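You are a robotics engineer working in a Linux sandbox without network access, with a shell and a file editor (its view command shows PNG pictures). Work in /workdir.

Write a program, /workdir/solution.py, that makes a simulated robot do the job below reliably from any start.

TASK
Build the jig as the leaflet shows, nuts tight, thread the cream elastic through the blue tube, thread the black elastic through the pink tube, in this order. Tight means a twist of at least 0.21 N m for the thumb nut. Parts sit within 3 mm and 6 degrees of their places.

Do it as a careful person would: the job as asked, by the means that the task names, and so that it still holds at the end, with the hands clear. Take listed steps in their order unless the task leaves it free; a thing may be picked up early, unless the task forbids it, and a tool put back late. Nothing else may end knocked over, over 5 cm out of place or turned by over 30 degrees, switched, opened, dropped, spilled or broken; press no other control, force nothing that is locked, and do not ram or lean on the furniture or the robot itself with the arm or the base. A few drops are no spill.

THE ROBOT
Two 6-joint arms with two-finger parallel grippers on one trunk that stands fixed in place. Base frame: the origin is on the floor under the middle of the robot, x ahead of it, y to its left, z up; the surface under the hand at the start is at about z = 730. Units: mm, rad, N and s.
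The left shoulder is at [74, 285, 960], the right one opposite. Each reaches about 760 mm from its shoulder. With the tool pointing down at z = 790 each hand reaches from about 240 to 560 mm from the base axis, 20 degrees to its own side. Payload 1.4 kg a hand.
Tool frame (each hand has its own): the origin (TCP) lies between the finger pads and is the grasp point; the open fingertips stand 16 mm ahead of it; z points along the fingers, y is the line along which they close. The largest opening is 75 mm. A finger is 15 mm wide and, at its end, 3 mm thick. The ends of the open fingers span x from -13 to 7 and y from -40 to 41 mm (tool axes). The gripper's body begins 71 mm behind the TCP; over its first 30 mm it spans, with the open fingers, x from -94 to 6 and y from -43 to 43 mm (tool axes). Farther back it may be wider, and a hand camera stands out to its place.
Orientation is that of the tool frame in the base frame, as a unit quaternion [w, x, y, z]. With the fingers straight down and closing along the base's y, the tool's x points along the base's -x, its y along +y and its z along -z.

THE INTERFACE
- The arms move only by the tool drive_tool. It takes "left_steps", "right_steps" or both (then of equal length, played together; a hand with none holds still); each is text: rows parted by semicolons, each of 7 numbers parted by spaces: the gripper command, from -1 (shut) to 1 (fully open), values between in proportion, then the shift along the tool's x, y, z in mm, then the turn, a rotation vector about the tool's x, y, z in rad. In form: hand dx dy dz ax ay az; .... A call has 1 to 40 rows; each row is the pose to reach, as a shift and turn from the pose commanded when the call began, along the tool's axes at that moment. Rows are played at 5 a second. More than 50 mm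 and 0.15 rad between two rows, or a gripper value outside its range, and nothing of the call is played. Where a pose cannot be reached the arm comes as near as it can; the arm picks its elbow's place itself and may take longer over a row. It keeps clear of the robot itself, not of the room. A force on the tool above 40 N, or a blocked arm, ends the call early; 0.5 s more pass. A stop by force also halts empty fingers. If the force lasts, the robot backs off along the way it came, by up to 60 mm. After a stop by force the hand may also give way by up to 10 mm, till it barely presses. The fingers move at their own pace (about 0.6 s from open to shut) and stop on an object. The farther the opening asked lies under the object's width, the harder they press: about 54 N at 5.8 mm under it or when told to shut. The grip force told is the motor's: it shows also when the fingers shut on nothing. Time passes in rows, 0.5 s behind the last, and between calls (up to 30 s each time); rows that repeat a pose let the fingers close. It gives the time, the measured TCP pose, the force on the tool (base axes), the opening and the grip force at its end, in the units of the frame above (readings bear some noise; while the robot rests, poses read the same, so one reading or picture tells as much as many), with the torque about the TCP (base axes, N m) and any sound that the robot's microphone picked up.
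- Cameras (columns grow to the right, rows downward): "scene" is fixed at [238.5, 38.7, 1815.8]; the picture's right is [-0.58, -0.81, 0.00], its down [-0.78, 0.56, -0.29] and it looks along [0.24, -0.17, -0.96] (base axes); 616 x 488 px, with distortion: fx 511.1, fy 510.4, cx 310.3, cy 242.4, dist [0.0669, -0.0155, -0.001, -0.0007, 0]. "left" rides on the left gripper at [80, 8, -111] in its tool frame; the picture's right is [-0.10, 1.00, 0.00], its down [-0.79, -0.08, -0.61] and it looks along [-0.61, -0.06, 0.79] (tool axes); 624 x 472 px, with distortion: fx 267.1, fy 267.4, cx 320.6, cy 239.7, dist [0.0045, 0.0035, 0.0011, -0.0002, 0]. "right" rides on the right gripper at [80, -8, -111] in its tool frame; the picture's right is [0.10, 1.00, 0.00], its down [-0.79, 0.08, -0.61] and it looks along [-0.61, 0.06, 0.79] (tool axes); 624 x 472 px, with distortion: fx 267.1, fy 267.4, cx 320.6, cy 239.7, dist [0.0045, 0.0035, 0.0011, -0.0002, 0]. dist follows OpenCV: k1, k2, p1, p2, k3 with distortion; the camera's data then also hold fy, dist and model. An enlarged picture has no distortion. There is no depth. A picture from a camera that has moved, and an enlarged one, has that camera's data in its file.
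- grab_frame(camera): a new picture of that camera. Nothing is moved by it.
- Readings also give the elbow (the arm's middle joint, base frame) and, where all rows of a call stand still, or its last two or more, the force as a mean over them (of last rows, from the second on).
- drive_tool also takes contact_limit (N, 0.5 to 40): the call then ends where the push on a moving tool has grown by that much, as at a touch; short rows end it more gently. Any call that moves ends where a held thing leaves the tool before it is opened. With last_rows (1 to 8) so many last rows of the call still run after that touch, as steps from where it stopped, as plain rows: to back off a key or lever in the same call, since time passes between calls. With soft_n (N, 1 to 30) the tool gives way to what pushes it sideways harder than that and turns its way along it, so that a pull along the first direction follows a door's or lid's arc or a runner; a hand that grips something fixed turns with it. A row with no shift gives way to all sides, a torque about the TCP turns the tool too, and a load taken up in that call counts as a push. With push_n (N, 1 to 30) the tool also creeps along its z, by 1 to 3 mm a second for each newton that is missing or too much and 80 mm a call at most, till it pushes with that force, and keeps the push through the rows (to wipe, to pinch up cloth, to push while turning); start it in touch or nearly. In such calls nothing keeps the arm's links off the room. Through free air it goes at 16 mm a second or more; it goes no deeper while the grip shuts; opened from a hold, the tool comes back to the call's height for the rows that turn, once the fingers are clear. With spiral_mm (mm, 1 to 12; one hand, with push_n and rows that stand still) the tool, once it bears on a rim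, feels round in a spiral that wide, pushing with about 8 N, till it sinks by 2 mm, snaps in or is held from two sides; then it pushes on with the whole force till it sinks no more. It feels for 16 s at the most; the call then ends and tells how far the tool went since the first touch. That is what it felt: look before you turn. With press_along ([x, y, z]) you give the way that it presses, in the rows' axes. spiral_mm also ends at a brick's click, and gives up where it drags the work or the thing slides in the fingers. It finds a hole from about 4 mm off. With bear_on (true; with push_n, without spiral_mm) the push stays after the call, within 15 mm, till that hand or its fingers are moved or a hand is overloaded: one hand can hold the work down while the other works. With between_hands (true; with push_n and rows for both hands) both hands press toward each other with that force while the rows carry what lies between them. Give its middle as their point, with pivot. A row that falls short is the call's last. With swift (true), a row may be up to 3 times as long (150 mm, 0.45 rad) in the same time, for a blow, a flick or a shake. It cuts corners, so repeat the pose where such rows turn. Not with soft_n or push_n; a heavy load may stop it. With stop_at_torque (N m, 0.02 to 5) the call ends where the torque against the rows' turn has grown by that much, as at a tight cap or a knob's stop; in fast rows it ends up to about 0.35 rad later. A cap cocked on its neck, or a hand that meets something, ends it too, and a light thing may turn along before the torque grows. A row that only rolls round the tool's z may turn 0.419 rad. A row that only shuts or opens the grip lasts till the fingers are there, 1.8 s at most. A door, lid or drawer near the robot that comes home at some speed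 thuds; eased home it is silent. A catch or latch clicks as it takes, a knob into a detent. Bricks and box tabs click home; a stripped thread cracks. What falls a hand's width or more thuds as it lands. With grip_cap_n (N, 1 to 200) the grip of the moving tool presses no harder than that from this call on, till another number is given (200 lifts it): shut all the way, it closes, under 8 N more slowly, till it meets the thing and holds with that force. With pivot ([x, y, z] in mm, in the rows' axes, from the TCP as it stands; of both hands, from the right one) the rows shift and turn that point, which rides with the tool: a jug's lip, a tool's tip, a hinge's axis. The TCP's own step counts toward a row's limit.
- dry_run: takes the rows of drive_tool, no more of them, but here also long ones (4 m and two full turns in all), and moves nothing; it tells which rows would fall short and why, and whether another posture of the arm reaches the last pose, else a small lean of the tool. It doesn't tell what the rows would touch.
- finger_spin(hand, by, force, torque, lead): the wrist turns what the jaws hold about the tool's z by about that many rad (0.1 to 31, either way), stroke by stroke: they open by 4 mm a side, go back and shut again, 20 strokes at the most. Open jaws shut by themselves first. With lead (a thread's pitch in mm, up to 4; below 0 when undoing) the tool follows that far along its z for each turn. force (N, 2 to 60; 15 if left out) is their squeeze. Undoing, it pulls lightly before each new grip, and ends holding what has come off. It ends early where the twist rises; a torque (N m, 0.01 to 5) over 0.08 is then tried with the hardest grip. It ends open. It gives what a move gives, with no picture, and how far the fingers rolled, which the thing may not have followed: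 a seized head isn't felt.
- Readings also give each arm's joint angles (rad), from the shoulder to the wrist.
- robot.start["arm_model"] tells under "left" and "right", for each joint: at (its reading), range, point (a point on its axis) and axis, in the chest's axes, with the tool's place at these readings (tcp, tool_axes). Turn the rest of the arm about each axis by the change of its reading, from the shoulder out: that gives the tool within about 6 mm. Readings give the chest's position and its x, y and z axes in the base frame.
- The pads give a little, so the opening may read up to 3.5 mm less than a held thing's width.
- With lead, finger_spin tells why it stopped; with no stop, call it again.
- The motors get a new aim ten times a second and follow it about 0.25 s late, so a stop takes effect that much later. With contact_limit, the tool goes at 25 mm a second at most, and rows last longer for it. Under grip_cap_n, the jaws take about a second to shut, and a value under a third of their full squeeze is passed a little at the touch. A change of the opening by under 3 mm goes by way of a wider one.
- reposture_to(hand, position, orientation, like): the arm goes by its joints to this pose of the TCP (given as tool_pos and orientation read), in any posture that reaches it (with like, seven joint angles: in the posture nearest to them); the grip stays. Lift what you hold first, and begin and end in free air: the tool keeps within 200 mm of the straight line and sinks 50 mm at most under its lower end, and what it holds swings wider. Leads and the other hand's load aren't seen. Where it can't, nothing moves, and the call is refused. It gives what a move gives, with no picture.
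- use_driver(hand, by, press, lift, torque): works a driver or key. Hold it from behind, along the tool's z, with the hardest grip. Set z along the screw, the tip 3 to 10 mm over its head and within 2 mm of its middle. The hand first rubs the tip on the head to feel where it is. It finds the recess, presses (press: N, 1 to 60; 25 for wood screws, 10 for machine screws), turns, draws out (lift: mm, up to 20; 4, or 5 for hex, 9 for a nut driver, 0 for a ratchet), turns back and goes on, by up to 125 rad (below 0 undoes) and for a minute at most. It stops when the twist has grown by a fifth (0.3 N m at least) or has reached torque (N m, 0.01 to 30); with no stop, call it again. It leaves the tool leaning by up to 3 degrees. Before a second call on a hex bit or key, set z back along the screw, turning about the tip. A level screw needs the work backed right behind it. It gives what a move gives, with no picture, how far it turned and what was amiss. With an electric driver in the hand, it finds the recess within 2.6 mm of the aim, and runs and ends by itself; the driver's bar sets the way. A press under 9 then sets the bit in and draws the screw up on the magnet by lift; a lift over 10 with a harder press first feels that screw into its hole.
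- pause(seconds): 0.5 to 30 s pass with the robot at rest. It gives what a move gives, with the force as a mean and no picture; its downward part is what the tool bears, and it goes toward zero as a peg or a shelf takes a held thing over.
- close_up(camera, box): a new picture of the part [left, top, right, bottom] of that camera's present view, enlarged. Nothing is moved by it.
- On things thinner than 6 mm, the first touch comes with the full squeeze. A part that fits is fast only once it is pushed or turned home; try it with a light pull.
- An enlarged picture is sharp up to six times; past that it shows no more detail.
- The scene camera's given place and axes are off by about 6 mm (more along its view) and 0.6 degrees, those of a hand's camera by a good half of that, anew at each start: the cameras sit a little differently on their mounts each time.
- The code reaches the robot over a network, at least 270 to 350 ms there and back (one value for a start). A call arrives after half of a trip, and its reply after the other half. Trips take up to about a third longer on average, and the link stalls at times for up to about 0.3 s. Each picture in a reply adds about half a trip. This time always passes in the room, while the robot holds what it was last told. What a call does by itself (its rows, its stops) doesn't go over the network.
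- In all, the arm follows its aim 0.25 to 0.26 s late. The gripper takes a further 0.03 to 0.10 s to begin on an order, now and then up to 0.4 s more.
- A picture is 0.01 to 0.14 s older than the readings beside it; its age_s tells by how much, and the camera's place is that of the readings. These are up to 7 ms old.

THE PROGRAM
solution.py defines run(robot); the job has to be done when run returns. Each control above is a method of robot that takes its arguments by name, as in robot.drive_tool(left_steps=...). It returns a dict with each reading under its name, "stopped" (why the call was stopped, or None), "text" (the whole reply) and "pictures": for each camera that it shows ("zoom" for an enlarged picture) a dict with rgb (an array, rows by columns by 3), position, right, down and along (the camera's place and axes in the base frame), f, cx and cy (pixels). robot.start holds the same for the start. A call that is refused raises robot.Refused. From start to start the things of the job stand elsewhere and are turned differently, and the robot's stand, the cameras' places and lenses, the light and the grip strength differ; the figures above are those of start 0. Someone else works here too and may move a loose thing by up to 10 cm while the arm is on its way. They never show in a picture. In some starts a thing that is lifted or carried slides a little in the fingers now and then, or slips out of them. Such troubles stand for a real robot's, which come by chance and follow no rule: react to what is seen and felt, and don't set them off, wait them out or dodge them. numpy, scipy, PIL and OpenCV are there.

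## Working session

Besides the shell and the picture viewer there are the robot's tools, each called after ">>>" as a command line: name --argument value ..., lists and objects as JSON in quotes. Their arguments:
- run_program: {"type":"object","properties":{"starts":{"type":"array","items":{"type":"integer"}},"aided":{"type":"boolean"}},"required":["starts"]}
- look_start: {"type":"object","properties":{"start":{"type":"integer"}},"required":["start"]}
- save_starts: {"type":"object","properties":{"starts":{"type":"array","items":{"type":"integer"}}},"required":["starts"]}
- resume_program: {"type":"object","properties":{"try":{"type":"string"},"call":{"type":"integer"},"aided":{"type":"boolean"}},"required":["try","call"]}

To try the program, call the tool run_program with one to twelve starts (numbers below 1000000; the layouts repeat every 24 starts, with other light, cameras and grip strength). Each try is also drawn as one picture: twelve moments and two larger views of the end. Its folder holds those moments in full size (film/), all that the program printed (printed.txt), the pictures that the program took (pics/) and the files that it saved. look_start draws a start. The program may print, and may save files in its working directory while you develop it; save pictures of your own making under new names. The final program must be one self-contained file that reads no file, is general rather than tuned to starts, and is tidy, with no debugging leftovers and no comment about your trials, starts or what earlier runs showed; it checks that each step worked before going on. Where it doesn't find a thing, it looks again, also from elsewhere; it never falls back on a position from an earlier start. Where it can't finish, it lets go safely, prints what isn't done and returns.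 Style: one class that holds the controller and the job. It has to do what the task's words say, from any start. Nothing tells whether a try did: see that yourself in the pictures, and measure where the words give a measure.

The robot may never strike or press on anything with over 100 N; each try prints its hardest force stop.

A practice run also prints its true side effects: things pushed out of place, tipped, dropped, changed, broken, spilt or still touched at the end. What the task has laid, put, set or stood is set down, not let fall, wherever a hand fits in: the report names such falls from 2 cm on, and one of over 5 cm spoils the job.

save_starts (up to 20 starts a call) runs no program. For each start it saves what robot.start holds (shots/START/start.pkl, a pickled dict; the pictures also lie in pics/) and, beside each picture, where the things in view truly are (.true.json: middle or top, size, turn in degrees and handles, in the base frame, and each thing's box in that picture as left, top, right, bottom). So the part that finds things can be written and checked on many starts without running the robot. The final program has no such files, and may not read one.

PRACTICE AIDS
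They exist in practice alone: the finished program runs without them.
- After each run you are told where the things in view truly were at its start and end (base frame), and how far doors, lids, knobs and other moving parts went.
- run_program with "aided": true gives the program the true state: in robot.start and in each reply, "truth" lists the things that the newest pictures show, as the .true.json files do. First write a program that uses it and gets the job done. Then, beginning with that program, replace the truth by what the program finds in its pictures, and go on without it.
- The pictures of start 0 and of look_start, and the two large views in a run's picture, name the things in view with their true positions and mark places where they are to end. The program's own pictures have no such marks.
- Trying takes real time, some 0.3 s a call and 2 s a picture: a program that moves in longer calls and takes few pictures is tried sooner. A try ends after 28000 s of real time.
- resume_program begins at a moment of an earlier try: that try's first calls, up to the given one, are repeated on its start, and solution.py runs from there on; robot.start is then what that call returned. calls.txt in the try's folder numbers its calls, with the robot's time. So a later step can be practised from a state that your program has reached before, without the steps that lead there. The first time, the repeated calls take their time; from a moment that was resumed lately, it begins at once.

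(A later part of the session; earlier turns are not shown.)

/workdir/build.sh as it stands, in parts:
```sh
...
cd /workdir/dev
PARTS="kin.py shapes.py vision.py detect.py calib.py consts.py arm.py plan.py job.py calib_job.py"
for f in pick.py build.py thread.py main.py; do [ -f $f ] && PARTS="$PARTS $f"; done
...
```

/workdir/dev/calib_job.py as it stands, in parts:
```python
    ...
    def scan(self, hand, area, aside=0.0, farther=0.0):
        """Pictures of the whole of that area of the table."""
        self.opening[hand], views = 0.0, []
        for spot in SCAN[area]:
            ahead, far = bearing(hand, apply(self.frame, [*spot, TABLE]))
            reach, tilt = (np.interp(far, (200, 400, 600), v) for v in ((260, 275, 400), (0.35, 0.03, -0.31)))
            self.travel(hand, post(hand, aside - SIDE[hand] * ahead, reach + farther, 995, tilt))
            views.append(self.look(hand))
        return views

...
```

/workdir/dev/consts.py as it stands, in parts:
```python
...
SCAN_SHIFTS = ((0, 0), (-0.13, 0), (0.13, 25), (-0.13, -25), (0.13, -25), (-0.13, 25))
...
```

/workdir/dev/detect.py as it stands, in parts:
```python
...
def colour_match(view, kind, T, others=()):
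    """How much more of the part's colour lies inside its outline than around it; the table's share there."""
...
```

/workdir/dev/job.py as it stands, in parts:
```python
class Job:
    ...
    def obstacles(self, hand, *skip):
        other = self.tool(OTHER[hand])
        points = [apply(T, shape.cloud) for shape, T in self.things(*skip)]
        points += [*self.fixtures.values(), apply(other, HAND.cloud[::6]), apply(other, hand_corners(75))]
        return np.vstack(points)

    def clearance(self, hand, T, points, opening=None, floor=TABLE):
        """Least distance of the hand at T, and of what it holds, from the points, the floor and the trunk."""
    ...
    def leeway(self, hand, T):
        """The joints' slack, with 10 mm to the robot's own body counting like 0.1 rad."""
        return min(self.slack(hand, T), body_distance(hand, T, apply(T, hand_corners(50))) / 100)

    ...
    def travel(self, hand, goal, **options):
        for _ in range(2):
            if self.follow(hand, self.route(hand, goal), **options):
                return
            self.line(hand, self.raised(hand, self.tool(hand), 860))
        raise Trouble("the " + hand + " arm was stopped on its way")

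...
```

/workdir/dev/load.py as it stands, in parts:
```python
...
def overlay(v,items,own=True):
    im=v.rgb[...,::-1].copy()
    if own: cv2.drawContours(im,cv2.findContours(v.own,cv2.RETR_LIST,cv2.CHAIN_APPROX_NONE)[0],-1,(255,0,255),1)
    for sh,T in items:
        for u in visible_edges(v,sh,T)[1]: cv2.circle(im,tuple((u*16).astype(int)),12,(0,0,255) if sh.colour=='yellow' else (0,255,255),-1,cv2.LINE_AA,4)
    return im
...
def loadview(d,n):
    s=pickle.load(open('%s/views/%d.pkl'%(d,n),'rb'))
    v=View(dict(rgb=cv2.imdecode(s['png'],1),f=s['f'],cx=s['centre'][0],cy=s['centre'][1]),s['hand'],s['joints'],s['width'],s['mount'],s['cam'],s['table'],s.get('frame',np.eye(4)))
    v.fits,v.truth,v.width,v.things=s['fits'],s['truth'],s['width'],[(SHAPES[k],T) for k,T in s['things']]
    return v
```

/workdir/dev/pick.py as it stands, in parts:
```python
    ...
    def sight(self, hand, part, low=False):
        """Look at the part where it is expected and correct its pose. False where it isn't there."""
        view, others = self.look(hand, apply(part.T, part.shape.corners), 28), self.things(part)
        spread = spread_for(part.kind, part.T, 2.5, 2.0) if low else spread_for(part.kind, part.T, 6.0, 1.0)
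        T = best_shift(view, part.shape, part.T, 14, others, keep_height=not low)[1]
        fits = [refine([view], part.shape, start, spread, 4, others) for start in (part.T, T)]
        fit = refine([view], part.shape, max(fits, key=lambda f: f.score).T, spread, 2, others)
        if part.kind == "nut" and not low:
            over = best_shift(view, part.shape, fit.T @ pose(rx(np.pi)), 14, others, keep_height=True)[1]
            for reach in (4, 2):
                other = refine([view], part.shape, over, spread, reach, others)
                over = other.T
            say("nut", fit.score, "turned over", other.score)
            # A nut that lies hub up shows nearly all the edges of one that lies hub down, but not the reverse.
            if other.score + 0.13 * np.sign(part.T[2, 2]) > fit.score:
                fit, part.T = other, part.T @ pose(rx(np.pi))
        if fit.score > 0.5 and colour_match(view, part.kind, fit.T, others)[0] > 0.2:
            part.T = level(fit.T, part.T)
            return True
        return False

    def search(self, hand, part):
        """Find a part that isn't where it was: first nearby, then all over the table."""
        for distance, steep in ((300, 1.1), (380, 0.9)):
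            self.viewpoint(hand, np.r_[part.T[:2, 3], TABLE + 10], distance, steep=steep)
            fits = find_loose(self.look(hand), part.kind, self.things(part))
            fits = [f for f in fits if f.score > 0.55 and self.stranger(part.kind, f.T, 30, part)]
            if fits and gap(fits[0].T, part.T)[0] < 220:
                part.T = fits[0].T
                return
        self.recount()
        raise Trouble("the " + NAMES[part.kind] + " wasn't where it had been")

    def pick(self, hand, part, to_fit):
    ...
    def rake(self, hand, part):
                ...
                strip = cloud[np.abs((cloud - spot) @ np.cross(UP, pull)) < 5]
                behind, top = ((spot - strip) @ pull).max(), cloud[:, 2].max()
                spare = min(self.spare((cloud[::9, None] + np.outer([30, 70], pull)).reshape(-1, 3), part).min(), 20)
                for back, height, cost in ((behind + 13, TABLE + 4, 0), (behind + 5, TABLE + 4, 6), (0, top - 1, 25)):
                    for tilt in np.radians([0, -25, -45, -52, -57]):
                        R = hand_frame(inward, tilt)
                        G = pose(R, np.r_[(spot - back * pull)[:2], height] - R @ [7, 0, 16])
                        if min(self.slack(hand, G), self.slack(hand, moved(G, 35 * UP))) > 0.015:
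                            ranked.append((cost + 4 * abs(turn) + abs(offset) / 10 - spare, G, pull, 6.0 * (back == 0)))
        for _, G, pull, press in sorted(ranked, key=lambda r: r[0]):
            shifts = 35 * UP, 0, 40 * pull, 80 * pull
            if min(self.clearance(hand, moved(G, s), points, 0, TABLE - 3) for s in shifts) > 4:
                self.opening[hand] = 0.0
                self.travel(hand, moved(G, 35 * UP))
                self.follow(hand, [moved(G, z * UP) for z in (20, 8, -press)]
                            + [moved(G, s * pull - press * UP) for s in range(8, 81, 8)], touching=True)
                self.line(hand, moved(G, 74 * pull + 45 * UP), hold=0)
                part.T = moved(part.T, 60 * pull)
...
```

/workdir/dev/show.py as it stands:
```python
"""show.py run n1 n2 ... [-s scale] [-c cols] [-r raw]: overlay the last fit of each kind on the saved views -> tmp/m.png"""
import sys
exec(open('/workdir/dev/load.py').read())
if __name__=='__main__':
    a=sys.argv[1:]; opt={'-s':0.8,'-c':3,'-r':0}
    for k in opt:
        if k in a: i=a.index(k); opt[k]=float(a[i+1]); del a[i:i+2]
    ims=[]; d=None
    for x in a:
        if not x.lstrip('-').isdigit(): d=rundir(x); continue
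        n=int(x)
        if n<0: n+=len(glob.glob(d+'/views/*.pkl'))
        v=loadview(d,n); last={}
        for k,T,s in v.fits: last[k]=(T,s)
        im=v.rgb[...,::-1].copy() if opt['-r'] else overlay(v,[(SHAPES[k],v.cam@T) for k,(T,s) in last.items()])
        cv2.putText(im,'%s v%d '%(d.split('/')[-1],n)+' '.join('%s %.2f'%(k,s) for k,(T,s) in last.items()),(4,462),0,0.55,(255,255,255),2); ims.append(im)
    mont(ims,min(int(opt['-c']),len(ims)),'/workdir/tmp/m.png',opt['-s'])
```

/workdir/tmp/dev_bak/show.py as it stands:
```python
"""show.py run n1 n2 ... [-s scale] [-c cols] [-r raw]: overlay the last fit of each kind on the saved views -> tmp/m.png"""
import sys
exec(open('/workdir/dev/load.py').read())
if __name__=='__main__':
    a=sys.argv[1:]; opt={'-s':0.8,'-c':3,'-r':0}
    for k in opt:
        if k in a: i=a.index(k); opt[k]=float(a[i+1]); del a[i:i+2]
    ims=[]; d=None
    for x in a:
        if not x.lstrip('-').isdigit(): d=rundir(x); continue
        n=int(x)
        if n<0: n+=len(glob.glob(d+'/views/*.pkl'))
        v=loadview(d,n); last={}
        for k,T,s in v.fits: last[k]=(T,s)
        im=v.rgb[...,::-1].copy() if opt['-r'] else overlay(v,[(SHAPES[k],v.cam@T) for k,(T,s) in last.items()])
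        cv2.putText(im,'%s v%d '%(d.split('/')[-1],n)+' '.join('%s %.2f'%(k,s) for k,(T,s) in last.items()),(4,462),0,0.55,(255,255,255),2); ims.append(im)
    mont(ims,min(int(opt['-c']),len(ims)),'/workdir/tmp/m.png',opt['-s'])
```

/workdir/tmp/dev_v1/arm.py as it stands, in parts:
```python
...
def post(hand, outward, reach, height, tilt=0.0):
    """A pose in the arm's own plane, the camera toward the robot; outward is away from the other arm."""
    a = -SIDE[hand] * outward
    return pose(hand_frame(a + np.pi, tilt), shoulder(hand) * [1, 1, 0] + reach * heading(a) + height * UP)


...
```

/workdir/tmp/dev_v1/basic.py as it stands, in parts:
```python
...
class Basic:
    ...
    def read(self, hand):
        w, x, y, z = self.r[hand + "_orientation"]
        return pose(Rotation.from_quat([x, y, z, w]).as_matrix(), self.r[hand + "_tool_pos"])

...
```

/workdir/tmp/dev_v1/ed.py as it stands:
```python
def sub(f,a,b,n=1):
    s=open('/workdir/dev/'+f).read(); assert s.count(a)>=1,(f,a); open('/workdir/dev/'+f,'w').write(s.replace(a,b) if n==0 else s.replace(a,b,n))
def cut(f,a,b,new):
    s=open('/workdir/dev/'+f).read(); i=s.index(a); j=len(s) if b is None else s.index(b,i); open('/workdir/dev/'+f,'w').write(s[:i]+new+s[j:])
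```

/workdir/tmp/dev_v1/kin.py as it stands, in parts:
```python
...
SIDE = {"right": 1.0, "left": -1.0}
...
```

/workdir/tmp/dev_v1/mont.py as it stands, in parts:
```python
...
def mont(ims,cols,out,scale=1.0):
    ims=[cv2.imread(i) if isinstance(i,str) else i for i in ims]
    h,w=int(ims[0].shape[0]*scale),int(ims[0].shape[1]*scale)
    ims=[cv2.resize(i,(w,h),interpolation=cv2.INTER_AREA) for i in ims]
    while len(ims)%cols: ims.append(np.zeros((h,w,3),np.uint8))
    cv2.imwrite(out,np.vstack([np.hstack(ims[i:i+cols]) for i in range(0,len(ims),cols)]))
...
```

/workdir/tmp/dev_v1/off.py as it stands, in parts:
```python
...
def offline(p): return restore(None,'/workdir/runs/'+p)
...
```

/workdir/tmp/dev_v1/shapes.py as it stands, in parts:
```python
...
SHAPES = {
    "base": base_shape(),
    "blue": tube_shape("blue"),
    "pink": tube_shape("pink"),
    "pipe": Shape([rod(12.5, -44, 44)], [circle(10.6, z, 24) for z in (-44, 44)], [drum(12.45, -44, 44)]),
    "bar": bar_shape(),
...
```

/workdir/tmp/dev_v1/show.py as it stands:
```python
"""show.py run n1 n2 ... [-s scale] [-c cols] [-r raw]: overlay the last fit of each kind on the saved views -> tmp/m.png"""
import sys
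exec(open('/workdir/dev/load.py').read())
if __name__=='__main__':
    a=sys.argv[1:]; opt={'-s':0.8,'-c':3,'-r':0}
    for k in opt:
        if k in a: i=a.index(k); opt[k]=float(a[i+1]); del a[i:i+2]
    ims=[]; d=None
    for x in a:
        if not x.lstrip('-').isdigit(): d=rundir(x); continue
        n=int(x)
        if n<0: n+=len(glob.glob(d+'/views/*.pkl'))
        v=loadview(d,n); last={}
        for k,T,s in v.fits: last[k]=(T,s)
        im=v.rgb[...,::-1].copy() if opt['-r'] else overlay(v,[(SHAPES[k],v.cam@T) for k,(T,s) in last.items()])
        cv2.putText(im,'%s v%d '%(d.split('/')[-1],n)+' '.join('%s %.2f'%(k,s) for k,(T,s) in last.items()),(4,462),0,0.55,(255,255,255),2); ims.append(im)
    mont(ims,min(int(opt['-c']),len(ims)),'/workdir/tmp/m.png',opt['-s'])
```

```bash
cd /workdir; sed -n 505,735p runs/037_start15/log.txt | grep -v "^ *[0-9.]* #[0-9]*  *\(settle\|fingers\|look\|line\|viewpoint\) " | cut -c1-200 | head -150
```

```text
 409.9 #207    confirm bar@441,251 [34.5 0.0 76.5|z 0.00 0.00 -1.00]
 409.9 #207     expect bar@441,251 [34.5 0.0 76.5|z 0.00 0.00 -1.00]
 409.9 #207      inspect bar@441,251 [34.5 0.0 76.5|z 0.00 0.00 -1.00]
 412.3 #208        travel left [449.0 221.1 907.2|z 0.15 0.53 -0.83] off [-4.5 -3.   1.4] 1.0deg F [-2.7  1.3 -0.1] w 22.90 -> None cpu 0.0
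 412.3 #209       base_in v54 0.05 -> [-0.3 -1.2 -0.1 -0.3 -0.1  0.1] fit(0.76 n185 c0.39 [424.1 282.2 729.9|z 0.00 0.00 1.00]) cpu 0.0
 412.3 #209       seen_at v54 [424.1 282.2 729.9|z 0.00 0.00 1.00] bar@441,251 [34.5 0.0 76.5|z 0.00 0.00 -1.00]
 412.3 #209        seen_at [np.float64(1.0), np.float64(0.84), np.float64(0.48), np.float64(0.5), np.float64(0.25), np.float64(0.26), np.float64(0.26), np.float64(0.28), np.float64(0.17), np.float64(0
 412.3 #209       seen_at -> [34.5 -1.0 75.4|z -0.01 0.01 -1.00]
 412.3 #209      inspect -> [34.5 -1.0 75.4|z -0.01 0.01 -1.00]
 412.3 #209     expect -> [34.5 -1.0 75.4|z -0.01 0.01 -1.00]
 412.3 #209   CHECKPOINT fit_bar 209 MB 210
 412.3 #209   fit_bar -34.50
 412.3 #209    take bar
 412.3 #209     pick left bar@776,339 True
 412.3 #209     pick -> False
 412.3 #209     shift bar@776,339
 412.3 #209      pick left bar@776,339 False
 412.3 #209      pick -> False
 412.3 #209      rake left bar@776,339
 416.7 #210       travel left [766.0 338.5 790.7|z 0.84 0.05 -0.54] off [-2.   6.2  3.7] 0.9deg F [-4.2 -0.1  1.8] w 0.20 -> None cpu 0.1
 421.7 #212      rake -> True
 421.7 #212      search left bar@716,336
 425.6 #213        travel left [646.7 326.4 910.1|z 0.39 0.15 -0.91] off [ -4.2  -0.8 -21.4] 2.5deg F [-2.5 -0.7 -1.6] w 0.20 -> None cpu 0.1
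 425.6 #214     pick left bar@781,341 True
 425.6 #214     pick -> False
 425.6 #214     shift bar@781,341
 425.6 #214      pick left bar@781,341 False
 425.6 #214      pick -> False
 425.6 #214      rake left bar@781,341
 431.2 #215       travel left [757.2 365.1 790.7|z 0.84 0.05 -0.54] off [-2.6  0.7  8. ] 0.3deg F [-0.2 -1.3  0.3] w 0.20 -> None cpu 0.2
 436.2 #217      rake -> True
 436.2 #217      search left bar@721,338
 440.3 #218        travel left [646.4 338.4 908.1|z 0.41 -0.11 -0.91] off [ 1.1 -0.3  3.4] 0.4deg F [-2.  -0.9 -1.7] w 0.20 -> None cpu 0.1
 440.3 #219     pick left bar@779,337 True
 440.3 #219     pick -> False
 440.3 #219     shift bar@779,337
 440.3 #219      pick left bar@779,337 False
 440.3 #219      pick -> False
 440.3 #219      rake left bar@779,337
 445.2 #220       travel left [756.0 360.9 790.7|z 0.84 0.04 -0.54] off [-2.9 -0.6  1.1] 0.7deg F [-0.8  0.7  0.8] w 0.20 -> None cpu 0.1
 450.2 #222      rake -> True
 450.2 #222      search left bar@719,334
 454.4 #223        travel left [644.9 334.8 908.1|z 0.41 -0.11 -0.91] off [0.3 0.2 0.6] 0.2deg F [-1.4  0.2 -0.1] w 0.20 -> None cpu 0.1
 454.4 #224     pick left bar@779,337 True
 454.4 #224     pick -> False
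 454.4 #224     shift bar@779,337
 454.4 #224      pick left bar@779,337 False
 454.4 #224      pick -> False
 454.4 #224      rake left bar@779,337
 459.3 #225       travel left [755.4 361.0 790.7|z 0.84 0.04 -0.54] off [-3.2  2.  -3.2] 0.7deg F [-0.3  0.   1.1] w 0.20 -> None cpu 0.1
 464.4 #227      rake -> True
 464.4 #227      search left bar@719,334
 468.5 #228        travel left [644.4 334.9 908.1|z 0.41 -0.11 -0.91] off [0.5 0.1 3.1] 0.1deg F [-4.4 -0.1 -0.5] w 0.20 -> None cpu 0.1
 468.5 #229     pick left bar@779,337 True
 468.5 #229     pick -> False
 468.5 #229     shift bar@779,337
 468.5 #229      pick left bar@779,337 False
 468.5 #229      pick -> False
 468.5 #229      rake left bar@779,337
 473.6 #230       travel left [755.5 361.0 790.7|z 0.84 0.04 -0.54] off [-3.   0.   0.1] 0.8deg F [-1.1 -1.   1.1] w 0.20 -> None cpu 0.1
 478.6 #232      rake -> True
 478.6 #232      search left bar@719,334
 482.5 #233        travel left [644.6 334.9 908.1|z 0.41 -0.11 -0.91] off [ 0.5 -0.4 -6.1] 0.4deg F [-2.2 -0.4  0.2] w 0.20 -> None cpu 0.1
 482.5 #234     pick left bar@779,337 True
 482.5 #234     pick -> False
 482.5 #234     shift bar@779,337
 482.5 #234      pick left bar@779,337 False
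 482.5 #234      pick -> False
 482.5 #234      rake left bar@779,337
 487.5 #235       travel left [755.8 361.2 790.7|z 0.84 0.04 -0.54] off [-2.5  2.2  2.8] 0.6deg F [-2.4  0.8  0.9] w 0.20 -> None cpu 0.1
 492.5 #237      rake -> True
 492.5 #237      search left bar@719,334
 496.4 #238        travel left [644.9 335.1 908.1|z 0.41 -0.11 -0.91] off [-0.7 -0.8 -4.4] 0.5deg F [-5.  -0.7 -1.7] w 0.20 -> None cpu 0.1
 496.4 #239     pick left bar@779,337 True
 496.4 #239     pick -> False
 496.4 #239     shift bar@779,337
 496.4 #239      pick left bar@779,337 False
 496.4 #239      pick -> False
 496.4 #239      rake left bar@779,337
 501.4 #240       travel left [755.3 361.1 790.7|z 0.84 0.04 -0.54] off [-0.4  0.2  3.3] 0.2deg F [0.8 0.4 1.6] w 0.20 -> None cpu 0.1
 506.4 #242      rake -> True
 506.4 #242      search left bar@719,334
 510.3 #243        travel left [644.4 335.0 908.1|z 0.41 -0.11 -0.91] off [-1.7 -1.8 -4.6] 0.9deg F [-4.5 -1.4 -0.8] w 0.20 -> None cpu 0.1
 510.3 #244    !! take no clamp bar could be taken up
 510.3 #244   !! fit_bar no clamp bar could be taken up
no clamp bar could be taken up
 510.3 #244   free_hand right
 510.3 #244   free_hand left
 510.3 #244   fit_bar -34.50
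 510.3 #244    take bar
 510.3 #244     pick left bar@778,337 True
 510.3 #244     pick -> False
 510.3 #244     shift bar@778,337
 510.3 #244      pick left bar@778,337 False
 510.3 #244      pick -> False
 510.3 #244      rake left bar@778,337
 515.3 #245       travel left [754.9 361.3 790.7|z 0.84 0.04 -0.54] off [0.  0.5 4.4] 0.0deg F [0.1 0.1 1.4] w 0.20 -> None cpu 0.1
 520.4 #247      rake -> True
 520.4 #247      search left bar@718,334
 524.2 #248        travel left [644.0 335.2 908.1|z 0.41 -0.11 -0.91] off [0.  2.1 0.2] 0.4deg F [-5.4 -0.3 -0.3] w 0.20 -> None cpu 0.1
 524.2 #249     pick left bar@778,337 True
 524.2 #249     pick -> False
 524.2 #249     shift bar@778,337
 524.2 #249      pick left bar@778,337 False
 524.2 #249      pick -> False
 524.2 #249      rake left bar@778,337
 529.1 #250       travel left [754.8 361.4 790.8|z 0.84 0.04 -0.54] off [-0.8  0.6  3.2] 0.2deg F [ 0.2 -0.5  1.1] w 0.20 -> None cpu 0.1
 534.2 #252      rake -> True
 534.2 #252      search left bar@718,334
 538.1 #253        travel left [644.0 335.3 908.1|z 0.41 -0.11 -0.91] off [-0.1  0.7 -4.9] 0.5deg F [-2.9  0.4 -0.4] w 0.20 -> None cpu 0.1
 538.1 #254     pick left bar@778,337 True
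 538.1 #254     pick -> False
 538.1 #254     shift bar@778,337
 538.1 #254      pick left bar@778,337 False
 538.1 #254      pick -> False
 538.1 #254      rake left bar@778,337
 543.1 #255       travel left [754.9 361.4 790.7|z 0.84 0.04 -0.54] off [-0.8  0.8  5. ] 0.2deg F [-2.3  0.1  1.2] w 0.20 -> None cpu 0.1
 548.1 #257      rake -> True
 548.1 #257      search left bar@718,334
 552.1 #258        travel left [644.2 335.3 908.1|z 0.41 -0.11 -0.91] off [1.2 0.7 3. ] 0.3deg F [-4.5  0.4 -0.9] w 0.20 -> None cpu 0.1
 552.1 #259     pick left bar@777,337 True
 552.1 #259     pick -> False
 552.1 #259     shift bar@777,337
 552.1 #259      pick left bar@777,337 False
 552.1 #259      pick -> False
 552.1 #259      rake left bar@777,337
 557.1 #260       travel left [767.9 337.0 790.7|z 0.84 0.04 -0.54] off [ 4.8  0.6 12.4] 1.0deg F [0.5 0.3 0.1] w 0.20 -> None cpu 0.1
 562.1 #262      rake -> True
 562.1 #262      search left bar@718,334
 566.2 #263        travel left [648.6 325.1 910.1|z 0.39 0.15 -0.91] off [-0.6 -0.1  0.2] 0.4deg F [-4.4 -0.7 -1.3] w 0.20 -> None cpu 0.1
 566.2 #264     pick left bar@778,341 True
 566.2 #264     pick -> False
 566.2 #264     shift bar@778,341
 566.2 #264      pick left bar@778,341 False
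 566.2 #264      pick -> False
 566.2 #264      rake left bar@778,341
 571.6 #265       travel left [753.7 364.8 790.6|z 0.84 0.05 -0.54] off [-0.4  1.   4.8] 0.5deg F [1.  0.  1.8] w 0.20 -> None cpu 0.2
 576.6 #267      rake -> True
 576.6 #267      search left bar@718,338
 580.5 #268        travel left [643.4 338.3 908.1|z 0.41 -0.11 -0.91] off [-2.4 -0.1 -7.2] 1.1deg F [-3.5 -0.5 -0.8] w 0.20 -> None cpu 0.1
 580.5 #269     pick left bar@777,337 True
 580.5 #269     pick -> False
 580.5 #269     shift bar@777,337
 580.5 #269      pick left bar@777,337 False
 580.5 #269      pick -> False
 580.5 #269      rake left bar@777,337
 585.6 #270       travel left [767.5 336.8 790.7|z 0.84 0.04 -0.54] off [ 1.1  0.5 10. ] 0.5deg F [-3.6 -0.5  2. ] w 0.20 -> None cpu 0.1
 590.6 #272      rake -> True
 590.6 #272      search left bar@717,334
 594.5 #273        travel left [648.2 325.0 910.1|z 0.39 0.15 -0.91] off [ 3.9 -1.4  5.9] 0.4deg F [-1.8 -0.1  0. ] w 0.20 -> None cpu 0.1
```

```bash
cd /workdir; sed -n 985,1145p runs/037_start15/log.txt | grep -v "^ *[0-9.]* #[0-9]*  *\(look\|viewpoint\) " | cut -c1-170 | head -70; python3 dev/show.py r037_start63 57 58 59 -r 1 -s .8
```

```text
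 908.4 #394     grip_nut -> 3.52
 908.4 #394     stroke left [441.2 251.2 836.2|z 0.00 -0.00 -1.00] 3.52
 914.2 #395        TEXT drive_tool stopped in row 17 (left hand): the torque grew by the amount asked; the commanded pose is now the measured one
 915.8 #396      felt 1.84 1.79 0.18
 917.4 #397      felt 1.90 1.84 0.28
 919.0 #398      felt 1.96 1.89 0.35
 920.5 #399      felt 2.02 1.96 0.33
 922.2 #400      felt 2.08 2.01 0.35
 923.8 #401      felt 2.14 2.06 0.45
 925.4 #402      felt 2.20 2.12 0.45
 925.4 #402     stroke -> True
 926.8 #403     fingers left 54 -> 54.00
 927.9 #404     line left [442.0 250.7 881.4|z 0.00 -0.00 -1.00] off [ 5.  -1.   3.1] 1.6deg F [-0.1  0.  -1.2] w 54.00 -> True
 927.9 #404    run_down -> True
 927.9 #404    inspect nut@441,252 [34.5 0.0 89.7|z 0.00 -0.00 1.00]
 931.6 #405      travel left [449.1 221.4 920.4|z 0.15 0.53 -0.83] off [-3.2 -0.8  0.1] 1.5deg F [-3.3  1.3 -1.1] w 54.00 -> None cpu 0.1
 931.6 #406     base_in v98 0.05 -> [-0.1 -1.2 -0.1 -0.3  0.  -0.2] fit(0.74 n142 c0.30 [424.3 282.1 729.9|z 0.00 0.00 1.00]) cpu 0.1
 931.6 #406     seen_at v98 [424.3 282.2 729.9|z 0.00 0.00 1.00] nut@441,252 [34.5 0.0 89.7|z 0.00 -0.00 1.00]
 931.6 #406      seen_at [np.float64(0.64), np.float64(0.64), np.float64(0.16), np.float64(0.16)] 56 [-0.1  0.1 -0.6  0.  -0.  -0. ]
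 931.6 #406     seen_at -> [34.4 -0.1 89.1|z 0.00 -0.00 1.00]
 931.6 #406    inspect -> [34.4 -0.1 89.1|z 0.00 -0.00 1.00]
 931.6 #406    bar_askew 34.50
 931.6 #406     inspect bar@441,251 [34.5 0.0 76.5|z 0.00 0.00 -1.00]
 933.7 #407       travel left [449.1 221.3 907.2|z 0.15 0.53 -0.83] off [-1.1 -1.   3.5] 0.7deg F [ 0.9 -0.1  2. ] w 54.00 -> None cpu 0.0
 933.7 #408      base_in v99 0.05 -> [ 0.9 -0.2 -0.4 -0.2 -0.1 -0.2] fit(0.77 n133 c0.28 [425.7 281.6 729.6|z 0.00 0.00 1.00]) cpu 0.1
 933.7 #408      seen_at v99 [425.7 281.7 729.6|z 0.00 0.00 1.00] bar@441,251 [34.5 0.0 76.5|z 0.00 0.00 -1.00]
 933.7 #408       seen_at [np.float64(0.97), np.float64(0.37), np.float64(0.52), np.float64(0.48), np.float64(0.24), np.float64(0.27), np.float64(0.28), np.float64(0.26),
 933.7 #408      seen_at -> [34.7 -1.2 75.4|z -0.01 0.01 -1.00]
 933.7 #408     inspect -> [34.7 -1.2 75.4|z -0.01 0.01 -1.00]
 933.7 #408    bar_askew -> False
 933.7 #408   CHECKPOINT screw_nut 408 MB 210
 933.7 #408   screw_nut -34.50
 933.7 #408    fit_bar -34.50
 933.7 #408     confirm bar@410,314 [-34.5 0.0 76.5|z 0.00 0.00 -1.00]
 933.7 #408      expect bar@410,314 [-34.5 0.0 76.5|z 0.00 0.00 -1.00]
 933.7 #408       inspect bar@410,314 [-34.5 0.0 76.5|z 0.00 0.00 -1.00]
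 936.2 #409         travel left [435.1 260.2 907.2|z 0.10 0.54 -0.83] off [-0.1  2.8 -4.7] 1.0deg F [ 2.1 -0.8  0.7] w 54.00 -> None cpu 0.0
 936.2 #410        base_in v100 0.05 -> [ 0.4 -0.   0.5 -0.1 -0.1 -0.1] fit(0.79 n118 c0.25 [425.7 282.2 730.6|z 0.00 0.00 1.00]) cpu 0.1
 936.2 #410        seen_at v100 [425.7 282.2 730.5|z 0.00 0.00 1.00] bar@410,314 [-34.5 0.0 76.5|z 0.00 0.00 -1.00]
 936.2 #410         seen_at [np.float64(0.89), np.float64(0.87), np.float64(0.13), np.float64(0.41), np.float64(0.13), np.float64(0.28), np.float64(0.24), np.float64(0.16
 936.2 #410        seen_at -> [-34.8 -0.2 76.2|z -0.01 -0.02 -1.00]
 936.2 #410       inspect -> [-34.8 -0.2 76.2|z -0.01 -0.02 -1.00]
 936.2 #410      expect -> [-34.8 -0.2 76.2|z -0.01 -0.02 -1.00]
 936.2 #410    CHECKPOINT fit_bar 410 MB 210
 936.2 #410    take nut
 936.2 #410     pick left nut@668,-16 True
 936.2 #410     pick -> False
 936.2 #410     shift nut@668,-16
 936.2 #410      pick left nut@668,-16 False
 941.2 #411        travel left [646.1 21.9 830.1|z 0.51 -0.49 -0.71] off [-2.2 -0.1  3.7] 0.6deg F [-5.4  1.5  0.7] w 54.00 -> None cpu 0.1
 941.2 #411       sight left nut@668,-16
 941.2 #412        nut 0.72 turned over 0.33
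 941.2 #412       sight -> True
 944.3 #413       travel left [662.6 -15.7 787.8|z 0.58 -0.58 -0.57] off [ 0.2 -0.2  0.8] 0.4deg F [-0.1 -0.3  1.3] w 54.00 -> None cpu 0.0
 944.3 #413       sight left nut@668,-22 True
 944.3 #414       sight -> False
 944.3 #414       search left nut@668,-22
 949.7 #415         travel left [563.5 -30.1 890.6|z 0.50 -0.02 -0.87] off [-0.9 -1.7 -7. ] 0.5deg F [ 1.4 -1.8 -1.5] w 54.00 -> None cpu 0.1
 954.4 #417        travel left [622.9 -1.2 827.5|z 0.49 -0.51 -0.71] off [2.9 3.9 5.5] 0.5deg F [0.  0.3 1.2] w 54.00 -> None cpu 0.1
 954.4 #417       sight left nut@668,-19
 954.4 #418        nut 0.72 turned over 0.35
 954.4 #418       sight -> True
 957.5 #419       travel left [662.3 -13.0 787.8|z 0.58 -0.58 -0.57] off [-1.1  0.7 -2. ] 0.4deg F [-5.3  1.7  2. ] w 54.00 -> None cpu 0.0
 957.5 #419       sight left nut@668,-19 True
 957.5 #420       sight -> False
 957.5 #420       search left nut@668,-19
 962.8 #421         travel left [563.3 -27.7 890.6|z 0.50 -0.02 -0.87] off [-2.8 -1.3 -9.8] 0.7deg F [ 0.1 -0.6 -1.3] w 54.00 -> None cpu 0.1
 967.2 #423        travel left [623.0 -1.3 827.5|z 0.49 -0.51 -0.71] off [1.1 4.2 4.1] 0.4deg F [-0.8  0.5  1.4] w 54.00 -> None cpu 0.1
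 967.2 #423       sight left nut@668,-20
 967.2 #424        nut 0.76 turned over 0.35
```

View /workdir/tmp/m.png

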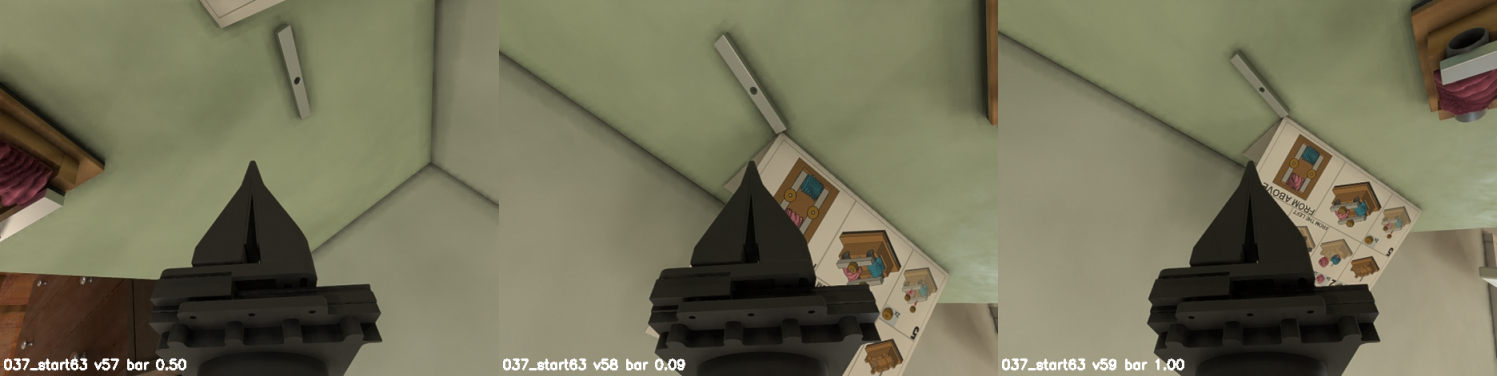

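```bash
cd /workdir; sed -n 71,135p dev/detect.py
```

```text
def blobs(view, colour, least):
    """Masks of the patches of a colour that cover at least so many square mm."""
    mask = ((view.colour(colour) > 0.5) & (view.own == 0)).astype(np.uint8)
    mask = cv2.morphologyEx(mask, cv2.MORPH_CLOSE, np.ones((3, 3), np.uint8))
    count, label, stats, middle = cv2.connectedComponentsWithStats(mask)
    for i in range(1, count):
        spot = view.on_level(middle[i], TABLE + 10)
        depth = apply(inv(view.cam), spot)[2]
        if view.within(spot, (120, 830), (-850, 850)) and stats[i, 4] * (depth / view.f) ** 2 > least:
            yield label == i, middle[i]


def long_axis(points):
    """Azimuth along which the points spread most."""
    v = np.linalg.eigh(np.cov(points[:, :2].T))[1][:, 1]
    return np.arctan2(v[1], v[0])


def colour_match(view, kind, T, others=()):
    """How much more of the part's colour lies inside its outline than around it; the table's share there."""
    shape, free = SHAPES[kind], view.own == 0
    behind = np.zeros_like(free)
    for other, place in others:
        if other is SHAPES["base"]:
            behind |= view.silhouette(other, place, 2)
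        elif np.linalg.norm(place[:3, 3] - T[:3, 3]) < 150:
            free = free & ~view.silhouette(other, place, 2)
    core = free & view.silhouette(shape, T, -1)
    rim = free & view.silhouette(shape, T, 9) & ~view.silhouette(shape, T, 4)
    if core.sum() < 10 or rim.sum() < 10:
        return np.nan, 0.0
    colour = view.colour(LOOKS[kind])
    return colour[core].mean() - colour[rim].mean(), np.maximum(view.colour("table"), behind)[rim].mean()


def spread_for(kind, T, place=8.0, height=0.7, turn=0.15, tilt=0.01):
    """Prior spread, in the part's own axes, of a part that rests on something level."""
    upright = np.abs(T[2, :3]) > 0.7
    spin = np.where(upright, turn, tilt)
    if kind not in ("bar", "red", "yellow"):
        spin[2] = 1e-3
    return np.r_[np.where(upright, height, place), spin]


def find_loose(view, kind, others=()):
    """Fits, best first, of what may be a part of this kind resting on the table."""
    shape, found = SHAPES[kind], []
    for mask, middle in blobs(view, LOOKS[kind], 150):
        axis = long_axis(view.on_level(np.argwhere(mask)[:, ::-1], TABLE + 10))
        tries = []
        for R, height in REST[kind]:
            turns = (0, 0.8, 1.6, 2.4) if R is LYING and kind != "pipe" else (0,)
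            for turn in turns:
                T = pose(rz(axis + turn) @ R, view.on_level(middle, TABLE + height))
                drawn = view.silhouette(shape, T) & (view.own == 0)
                if (drawn & mask).sum() > 0.3 * (drawn | mask).sum():
                    tries.append((best_shift(view, shape, T, 14, others, keep_height=True)[1], R[2, 2] > 0.9))
        for T, usual in tries:
            fit = refine([view], shape, T, spread_for(kind, T), 4, others)
            colour, ground = colour_match(view, kind, fit.T, others)
            if fit.score > 0.35 and colour > 0.25 and ground > 0.6 and fit.cover > 0.45:
                fit.score = (fit.score + colour) / 2 - 0.1 * (not usual)
                found.append(fit)
    return sorted(found, key=lambda f: -f.score)
```

```bash
cd /workdir; grep -n -A1 "sight left nut@66.,-.. True" runs/037_start15/log.txt | grep look | head; grep -c "sight -> False" runs/037_start*/log.txt; python3 dev/show.py r037_start15 101 102 104 105 -r 1 -s .8; python3 - <<'E'
exec(open('/workdir/dev/off.py').read())
for n in (102,105):
    v=loadview('/workdir/runs/037_start15',n); print([(k,round(s,2),(v.cam@T)[:3,3].round(1)) for k,T,s in v.fits])
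E
```

```text
1048- 944.3 #414        look left v102 zoom 3.4 cpu 0.1
1062- 957.5 #420        look left v105 zoom 3.4 cpu 0.0
1110- 983.3 #431        look left v110 zoom 3.4 cpu 0.0
1124- 996.3 #437        look left v113 zoom 3.4 cpu 0.0
1172-1022.1 #448        look left v118 zoom 3.4 cpu 0.0
1186-1035.2 #454        look left v121 zoom 3.3 cpu 0.0
runs/037_start15/log.txt:5
runs/037_start39/log.txt:0
runs/037_start41/log.txt:0
runs/037_start45/log.txt:1
runs/037_start46/log.txt:0
runs/037_start57/log.txt:0
runs/037_start63/log.txt:1
runs/037_start65/log.txt:1
runs/037_start67/log.txt:0
runs/037_start69/log.txt:1
runs/037_start70/log.txt:0
runs/037_start87/log.txt:2
[('nut', np.float64(0.41), array([667.3, -21.5, 739.2])), ('nut', np.float64(0.41), array([667. , -21.2, 739.3])), ('nut', np.float64(0.38), array([666.7, -20.9, 739.4]))]
[('nut', np.float64(0.37), array([668.8, -17.6, 738.7])), ('nut', np.float64(0.44), array([668.2, -17. , 739.9])), ('nut', np.float64(0.44), array([667.6, -16.4, 740.1]))]
```

View /workdir/tmp/m.png

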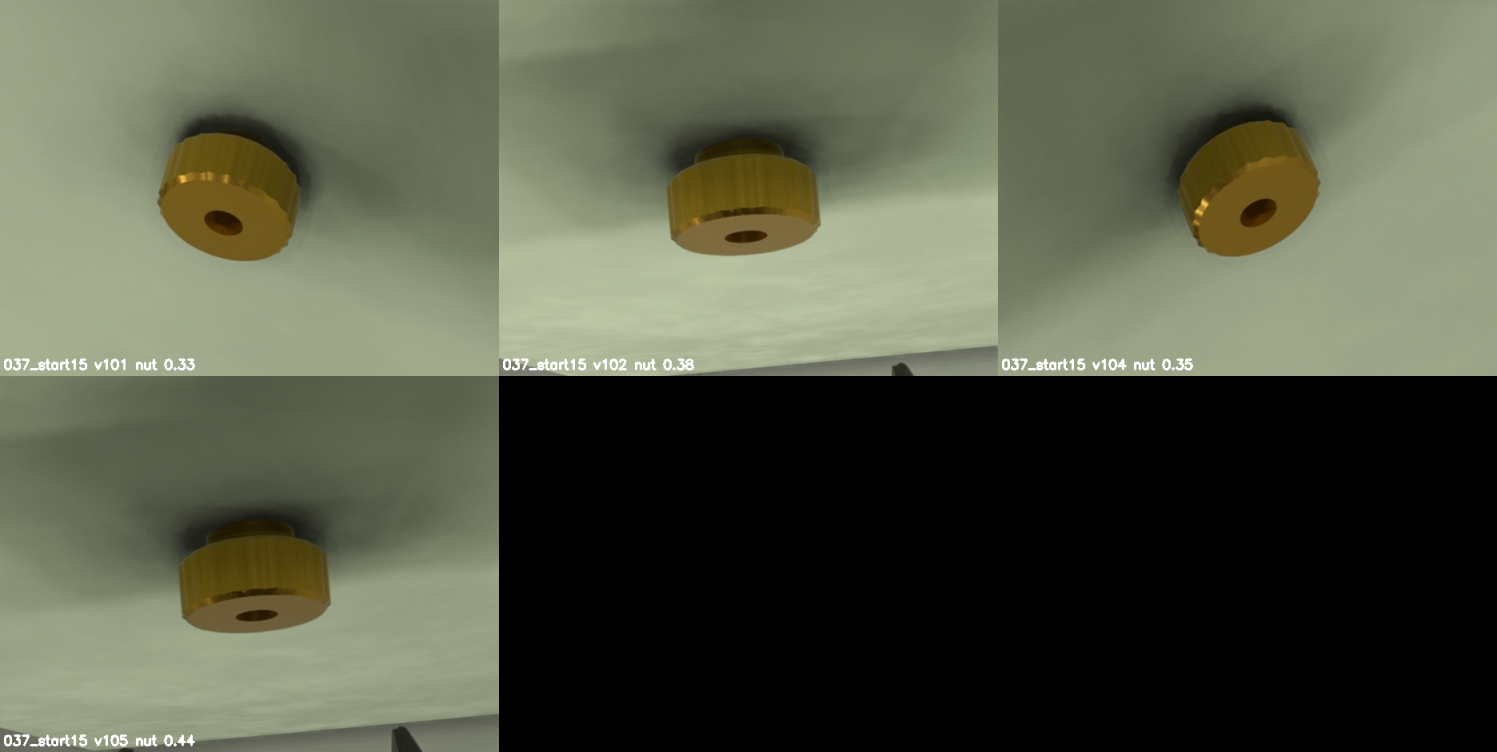

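```bash
cd /workdir; cat > tmp/s1.py <<'E'
exec(open('/workdir/dev/off.py').read())
import re
ims=[]
for f in sorted(glob.glob('/workdir/runs/03[1-37]_*/log.txt')):
    L=open(f).read().split('\n'); d=os.path.dirname(f)
    for i,l in enumerate(L):
        if 'sight -> False' in l:
            j=i
            while ' look ' not in L[j]: j-=1
            n=int(re.search(r' v(\d+) ',L[j]).group(1)); kind=re.search(r'sight \w+ (\w+)@',L[j-1]).group(1); low='True' in L[j-1]
            try: v=loadview(d,n)
            except Exception as e: continue
            k,T,s=v.fits[2]; T=v.cam@T
            c=colour_match(v,kind,T,[t for t in v.things if np.linalg.norm(t[1][:3,3]-T[:3,3])>20])[0]
            print(d[-12:],n,kind,low,'score %.2f colour %.2f'%(s,c))
            if s>0.25: im=overlay(v,[(SHAPES[kind],T)]); cv2.putText(im,'%s v%d %.2f %.2f'%(d[-12:],n,s,c),(4,30),0,1,(255,255,255),2); ims.append(im)
mont(ims[:16],4,'/workdir/tmp/m.png',0.6)
E
python3 tmp/s1.py
```

```text
s/031_start5 53 nut False score 0.00 colour 0.00
/032_start24 22 pink True score 0.12 colour 0.00
/032_start31 40 bar False score 0.00 colour 0.00
/032_start33 60 bar False score 0.40 colour -0.36
/032_start33 94 nut False score 0.20 colour 0.58
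/032_start35 15 nut False score 0.03 colour -0.20
/033_start48 20 pink False score 0.09 colour -0.18
/033_start48 86 nut False score 0.00 colour 0.00
/033_start50 25 blue False score 0.49 colour 0.95
/033_start51 75 nut True score 0.00 colour 0.00
/033_start54 80 nut True score 0.00 colour 0.00
/033_start58 48 bar True score 0.11 colour -0.00
/033_start59 41 pipe False score 0.00 colour 0.00
/033_start59 75 nut True score 0.06 colour -0.11
/033_start59 104 nut False score 0.39 colour 0.95
/037_start15 102 nut True score 0.38 colour 0.76
/037_start15 105 nut True score 0.44 colour 0.76
/037_start15 110 nut True score 0.43 colour 0.76
/037_start15 113 nut True score 0.46 colour 0.76
/037_start15 118 nut True score 0.44 colour 0.77
/037_start45 13 pink False score 0.00 colour 0.00
/037_start63 94 nut True score 0.44 colour 0.81
/037_start65 12 pink False score 0.06 colour 0.00
/037_start69 53 bar False score 0.24 colour 0.57
/037_start87 82 nut False score 0.44 colour 0.86
/037_start87 108 nut True score 0.14 colour 0.27
```

View /workdir/tmp/m.png

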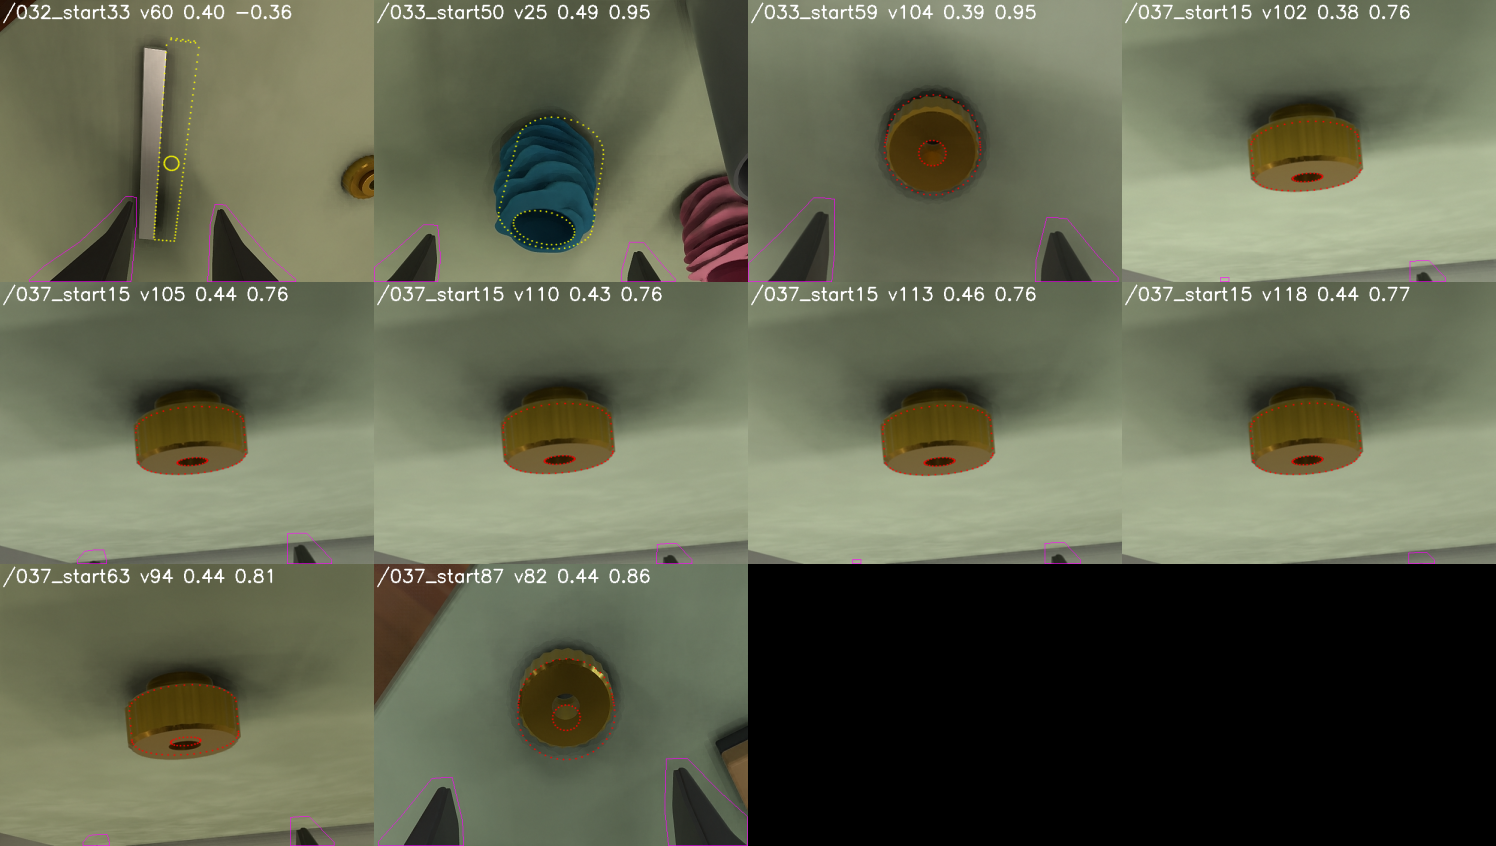

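```bash
cd /workdir/dev; python3 - <<'E'
from ed import *
sub('pick.py','''        if fit.score > 0.5 and colour_match(view, part.kind, fit.T, others)[0] > 0.2:
''','''        colour = colour_match(view, part.kind, fit.T, others)[0]
        if fit.score > 0.5 and colour > 0.2 or low and fit.score > 0.33 and colour > 0.65:
''')
sub('pick.py','''                part.T = fits[0].T
                return
''','''                part.T = fits[0].T
                return
            if self.sight(hand, part):
                return
''')
sub('pick.py','''                            ranked.append((cost + 4 * abs(turn) + abs(offset) / 10 - spare, G, pull, 6.0 * (back == 0)))
''','''                            ranked.append((cost + 4 * abs(turn) + abs(offset) / 10 - spare, G, pull, 3 if back else 22))
''')
sub('calib_job.py','''            reach, tilt = (np.interp(far, (200, 400, 600), v) for v in ((260, 275, 400), (0.35, 0.03, -0.31)))
            self.travel(hand, post(hand, aside - SIDE[hand] * ahead, reach + farther, 995, tilt))
''','''            reach, tilt = (np.interp(far, (200, 400, 600), v) for v in ((275, 275, 400), (0.25, 0.03, -0.31)))
            posts = [post(hand, aside - SIDE[hand] * ahead, reach + farther, z, tilt) for z in range(995, 900, -15)]
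            self.travel(hand, next((T for T in posts if self.leeway(hand, T) > 0.04), posts[-1]))
''')
E
cd ..; ls runs/037_start63/state*; cat > tmp/c6.py <<'E'
exec(open('/workdir/dev/off.py').read())
for st,hands in (('037_start63/state_200.pkl',(('left','kit'),('left','bodkins'))),(sorted(glob.glob('/workdir/runs/037_start65/state*'))[0][14:],(('right','kit'),('left','bodkins')))):
  job=offline(st)
  for hand,area in hands:
    for sh in SCAN_SHIFTS:
        out=[]
        job.travel=lambda h,T,**k: out.append('(%.0f %.0f %.0f l%.2f c%.0f)'%(*T[:3,3],job.leeway(h,T),job.clearance(h,T,job.obstacles(h),0)))
        job.look=lambda h:None
        job.scan(hand,area,*sh); print(hand,area,sh,*out)
E
python3 tmp/c6.py
```

```text
runs/037_start63/state_103.pkl
runs/037_start63/state_105.pkl
runs/037_start63/state_136.pkl
runs/037_start63/state_138.pkl
runs/037_start63/state_168.pkl
runs/037_start63/state_200.pkl
runs/037_start63/state_24.pkl
runs/037_start63/state_281.pkl
runs/037_start63/state_283.pkl
runs/037_start63/state_371.pkl
runs/037_start63/state_373.pkl
runs/037_start63/state_483.pkl
runs/037_start63/state_69.pkl
runs/037_start63/state_84.pkl
left kit (0, 0) (402 93 995 l0.35 c40) (435 161 995 l0.35 c40) (417 317 995 l0.24 c40) (324 223 980 l0.07 c40)
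left kit (-0.13, 0) (372 50 995 l0.35 c40) (414 114 995 l0.35 c40) (416 271 995 l0.24 c40) (312 189 980 l0.07 c40)
left kit (0.13, 25) (449 129 995 l0.30 c40) (474 205 995 l0.30 c40) (436 368 995 l0.20 c40) (356 254 965 l0.10 c40)
left kit (-0.13, -25) (353 66 995 l0.38 c40) (392 125 995 l0.38 c40) (391 273 995 l0.27 c40) (289 199 980 l0.09 c40)
left kit (0.13, -25) (403 149 995 l0.38 c40) (426 217 995 l0.38 c40) (387 359 995 l0.27 c40) (307 261 980 l0.09 c40)
left kit (-0.13, 25) (392 35 995 l0.30 c40) (436 102 995 l0.30 c40) (441 269 995 l0.20 c40) (335 179 965 l0.10 c40)
left bodkins (0, 0) (127 567 950 l0.08 c40) (279 466 995 l0.06 c40) (335 311 935 l0.09 c40)
left bodkins (-0.13, 0) (161 556 950 l0.08 c40) (299 436 995 l0.06 c40) (334 275 935 l0.09 c40)
left bodkins (0.13, 25) (95 598 935 l0.09 c40) (273 511 980 l0.09 c40) (356 351 920 l0.09 c40)
left bodkins (-0.13, -25) (152 532 965 l0.05 c40) (277 424 995 l0.07 c40) (309 278 950 l0.07 c40)
left bodkins (0.13, -25) (89 548 965 l0.05 c40) (238 476 995 l0.07 c40) (306 342 950 l0.07 c40)
left bodkins (-0.13, 25) (170 579 935 l0.09 c40) (320 449 980 l0.09 c40) (359 273 920 l0.09 c40)
right kit (0, 0) (305 -425 995 l0.09 c40) (415 -478 995 l0.36 c40) (452 -225 995 l0.36 c40) (309 -182 995 l0.08 c40)
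right kit (-0.13, 0) (319 -392 995 l0.09 c40) (436 -431 995 l0.36 c40) (439 -175 995 l0.36 c40) (291 -151 995 l0.08 c40)
right kit (0.13, 25) (307 -470 995 l0.06 c40) (410 -537 995 l0.31 c40) (483 -275 995 l0.31 c40) (345 -208 995 l0.06 c40)
right kit (-0.13, -25) (296 -384 995 l0.10 c40) (412 -423 995 l0.39 c40) (415 -183 995 l0.40 c40) (270 -165 995 l0.10 c40)
right kit (0.13, -25) (266 -441 995 l0.10 c40) (369 -509 995 l0.39 c40) (433 -278 995 l0.40 c40) (298 -223 995 l0.10 c40)
right kit (-0.13, 25) (343 -400 995 l0.06 c40) (459 -439 995 l0.31 c40) (463 -167 995 l0.31 c40) (312 -138 995 l0.06 c40)
left bodkins (0, 0) (337 296 995 l0.12 c40) (441 179 995 l0.39 c40) (293 119 995 l0.15 c40)
left bodkins (-0.13, 0) (334 260 995 l0.12 c40) (422 131 995 l0.39 c40) (267 90 995 l0.15 c40)
left bodkins (0.13, 25) (360 335 995 l0.09 c40) (478 225 995 l0.34 c40) (336 138 995 l0.12 c40)
left bodkins (-0.13, -25) (310 264 995 l0.13 c40) (400 141 995 l0.42 c40) (250 108 995 l0.17 c40)
left bodkins (0.13, -25) (311 329 995 l0.13 c40) (429 234 995 l0.42 c40) (292 163 995 l0.17 c40)
left bodkins (-0.13, 25) (359 257 995 l0.09 c40) (445 120 995 l0.34 c40) (285 73 995 l0.12 c40)
```

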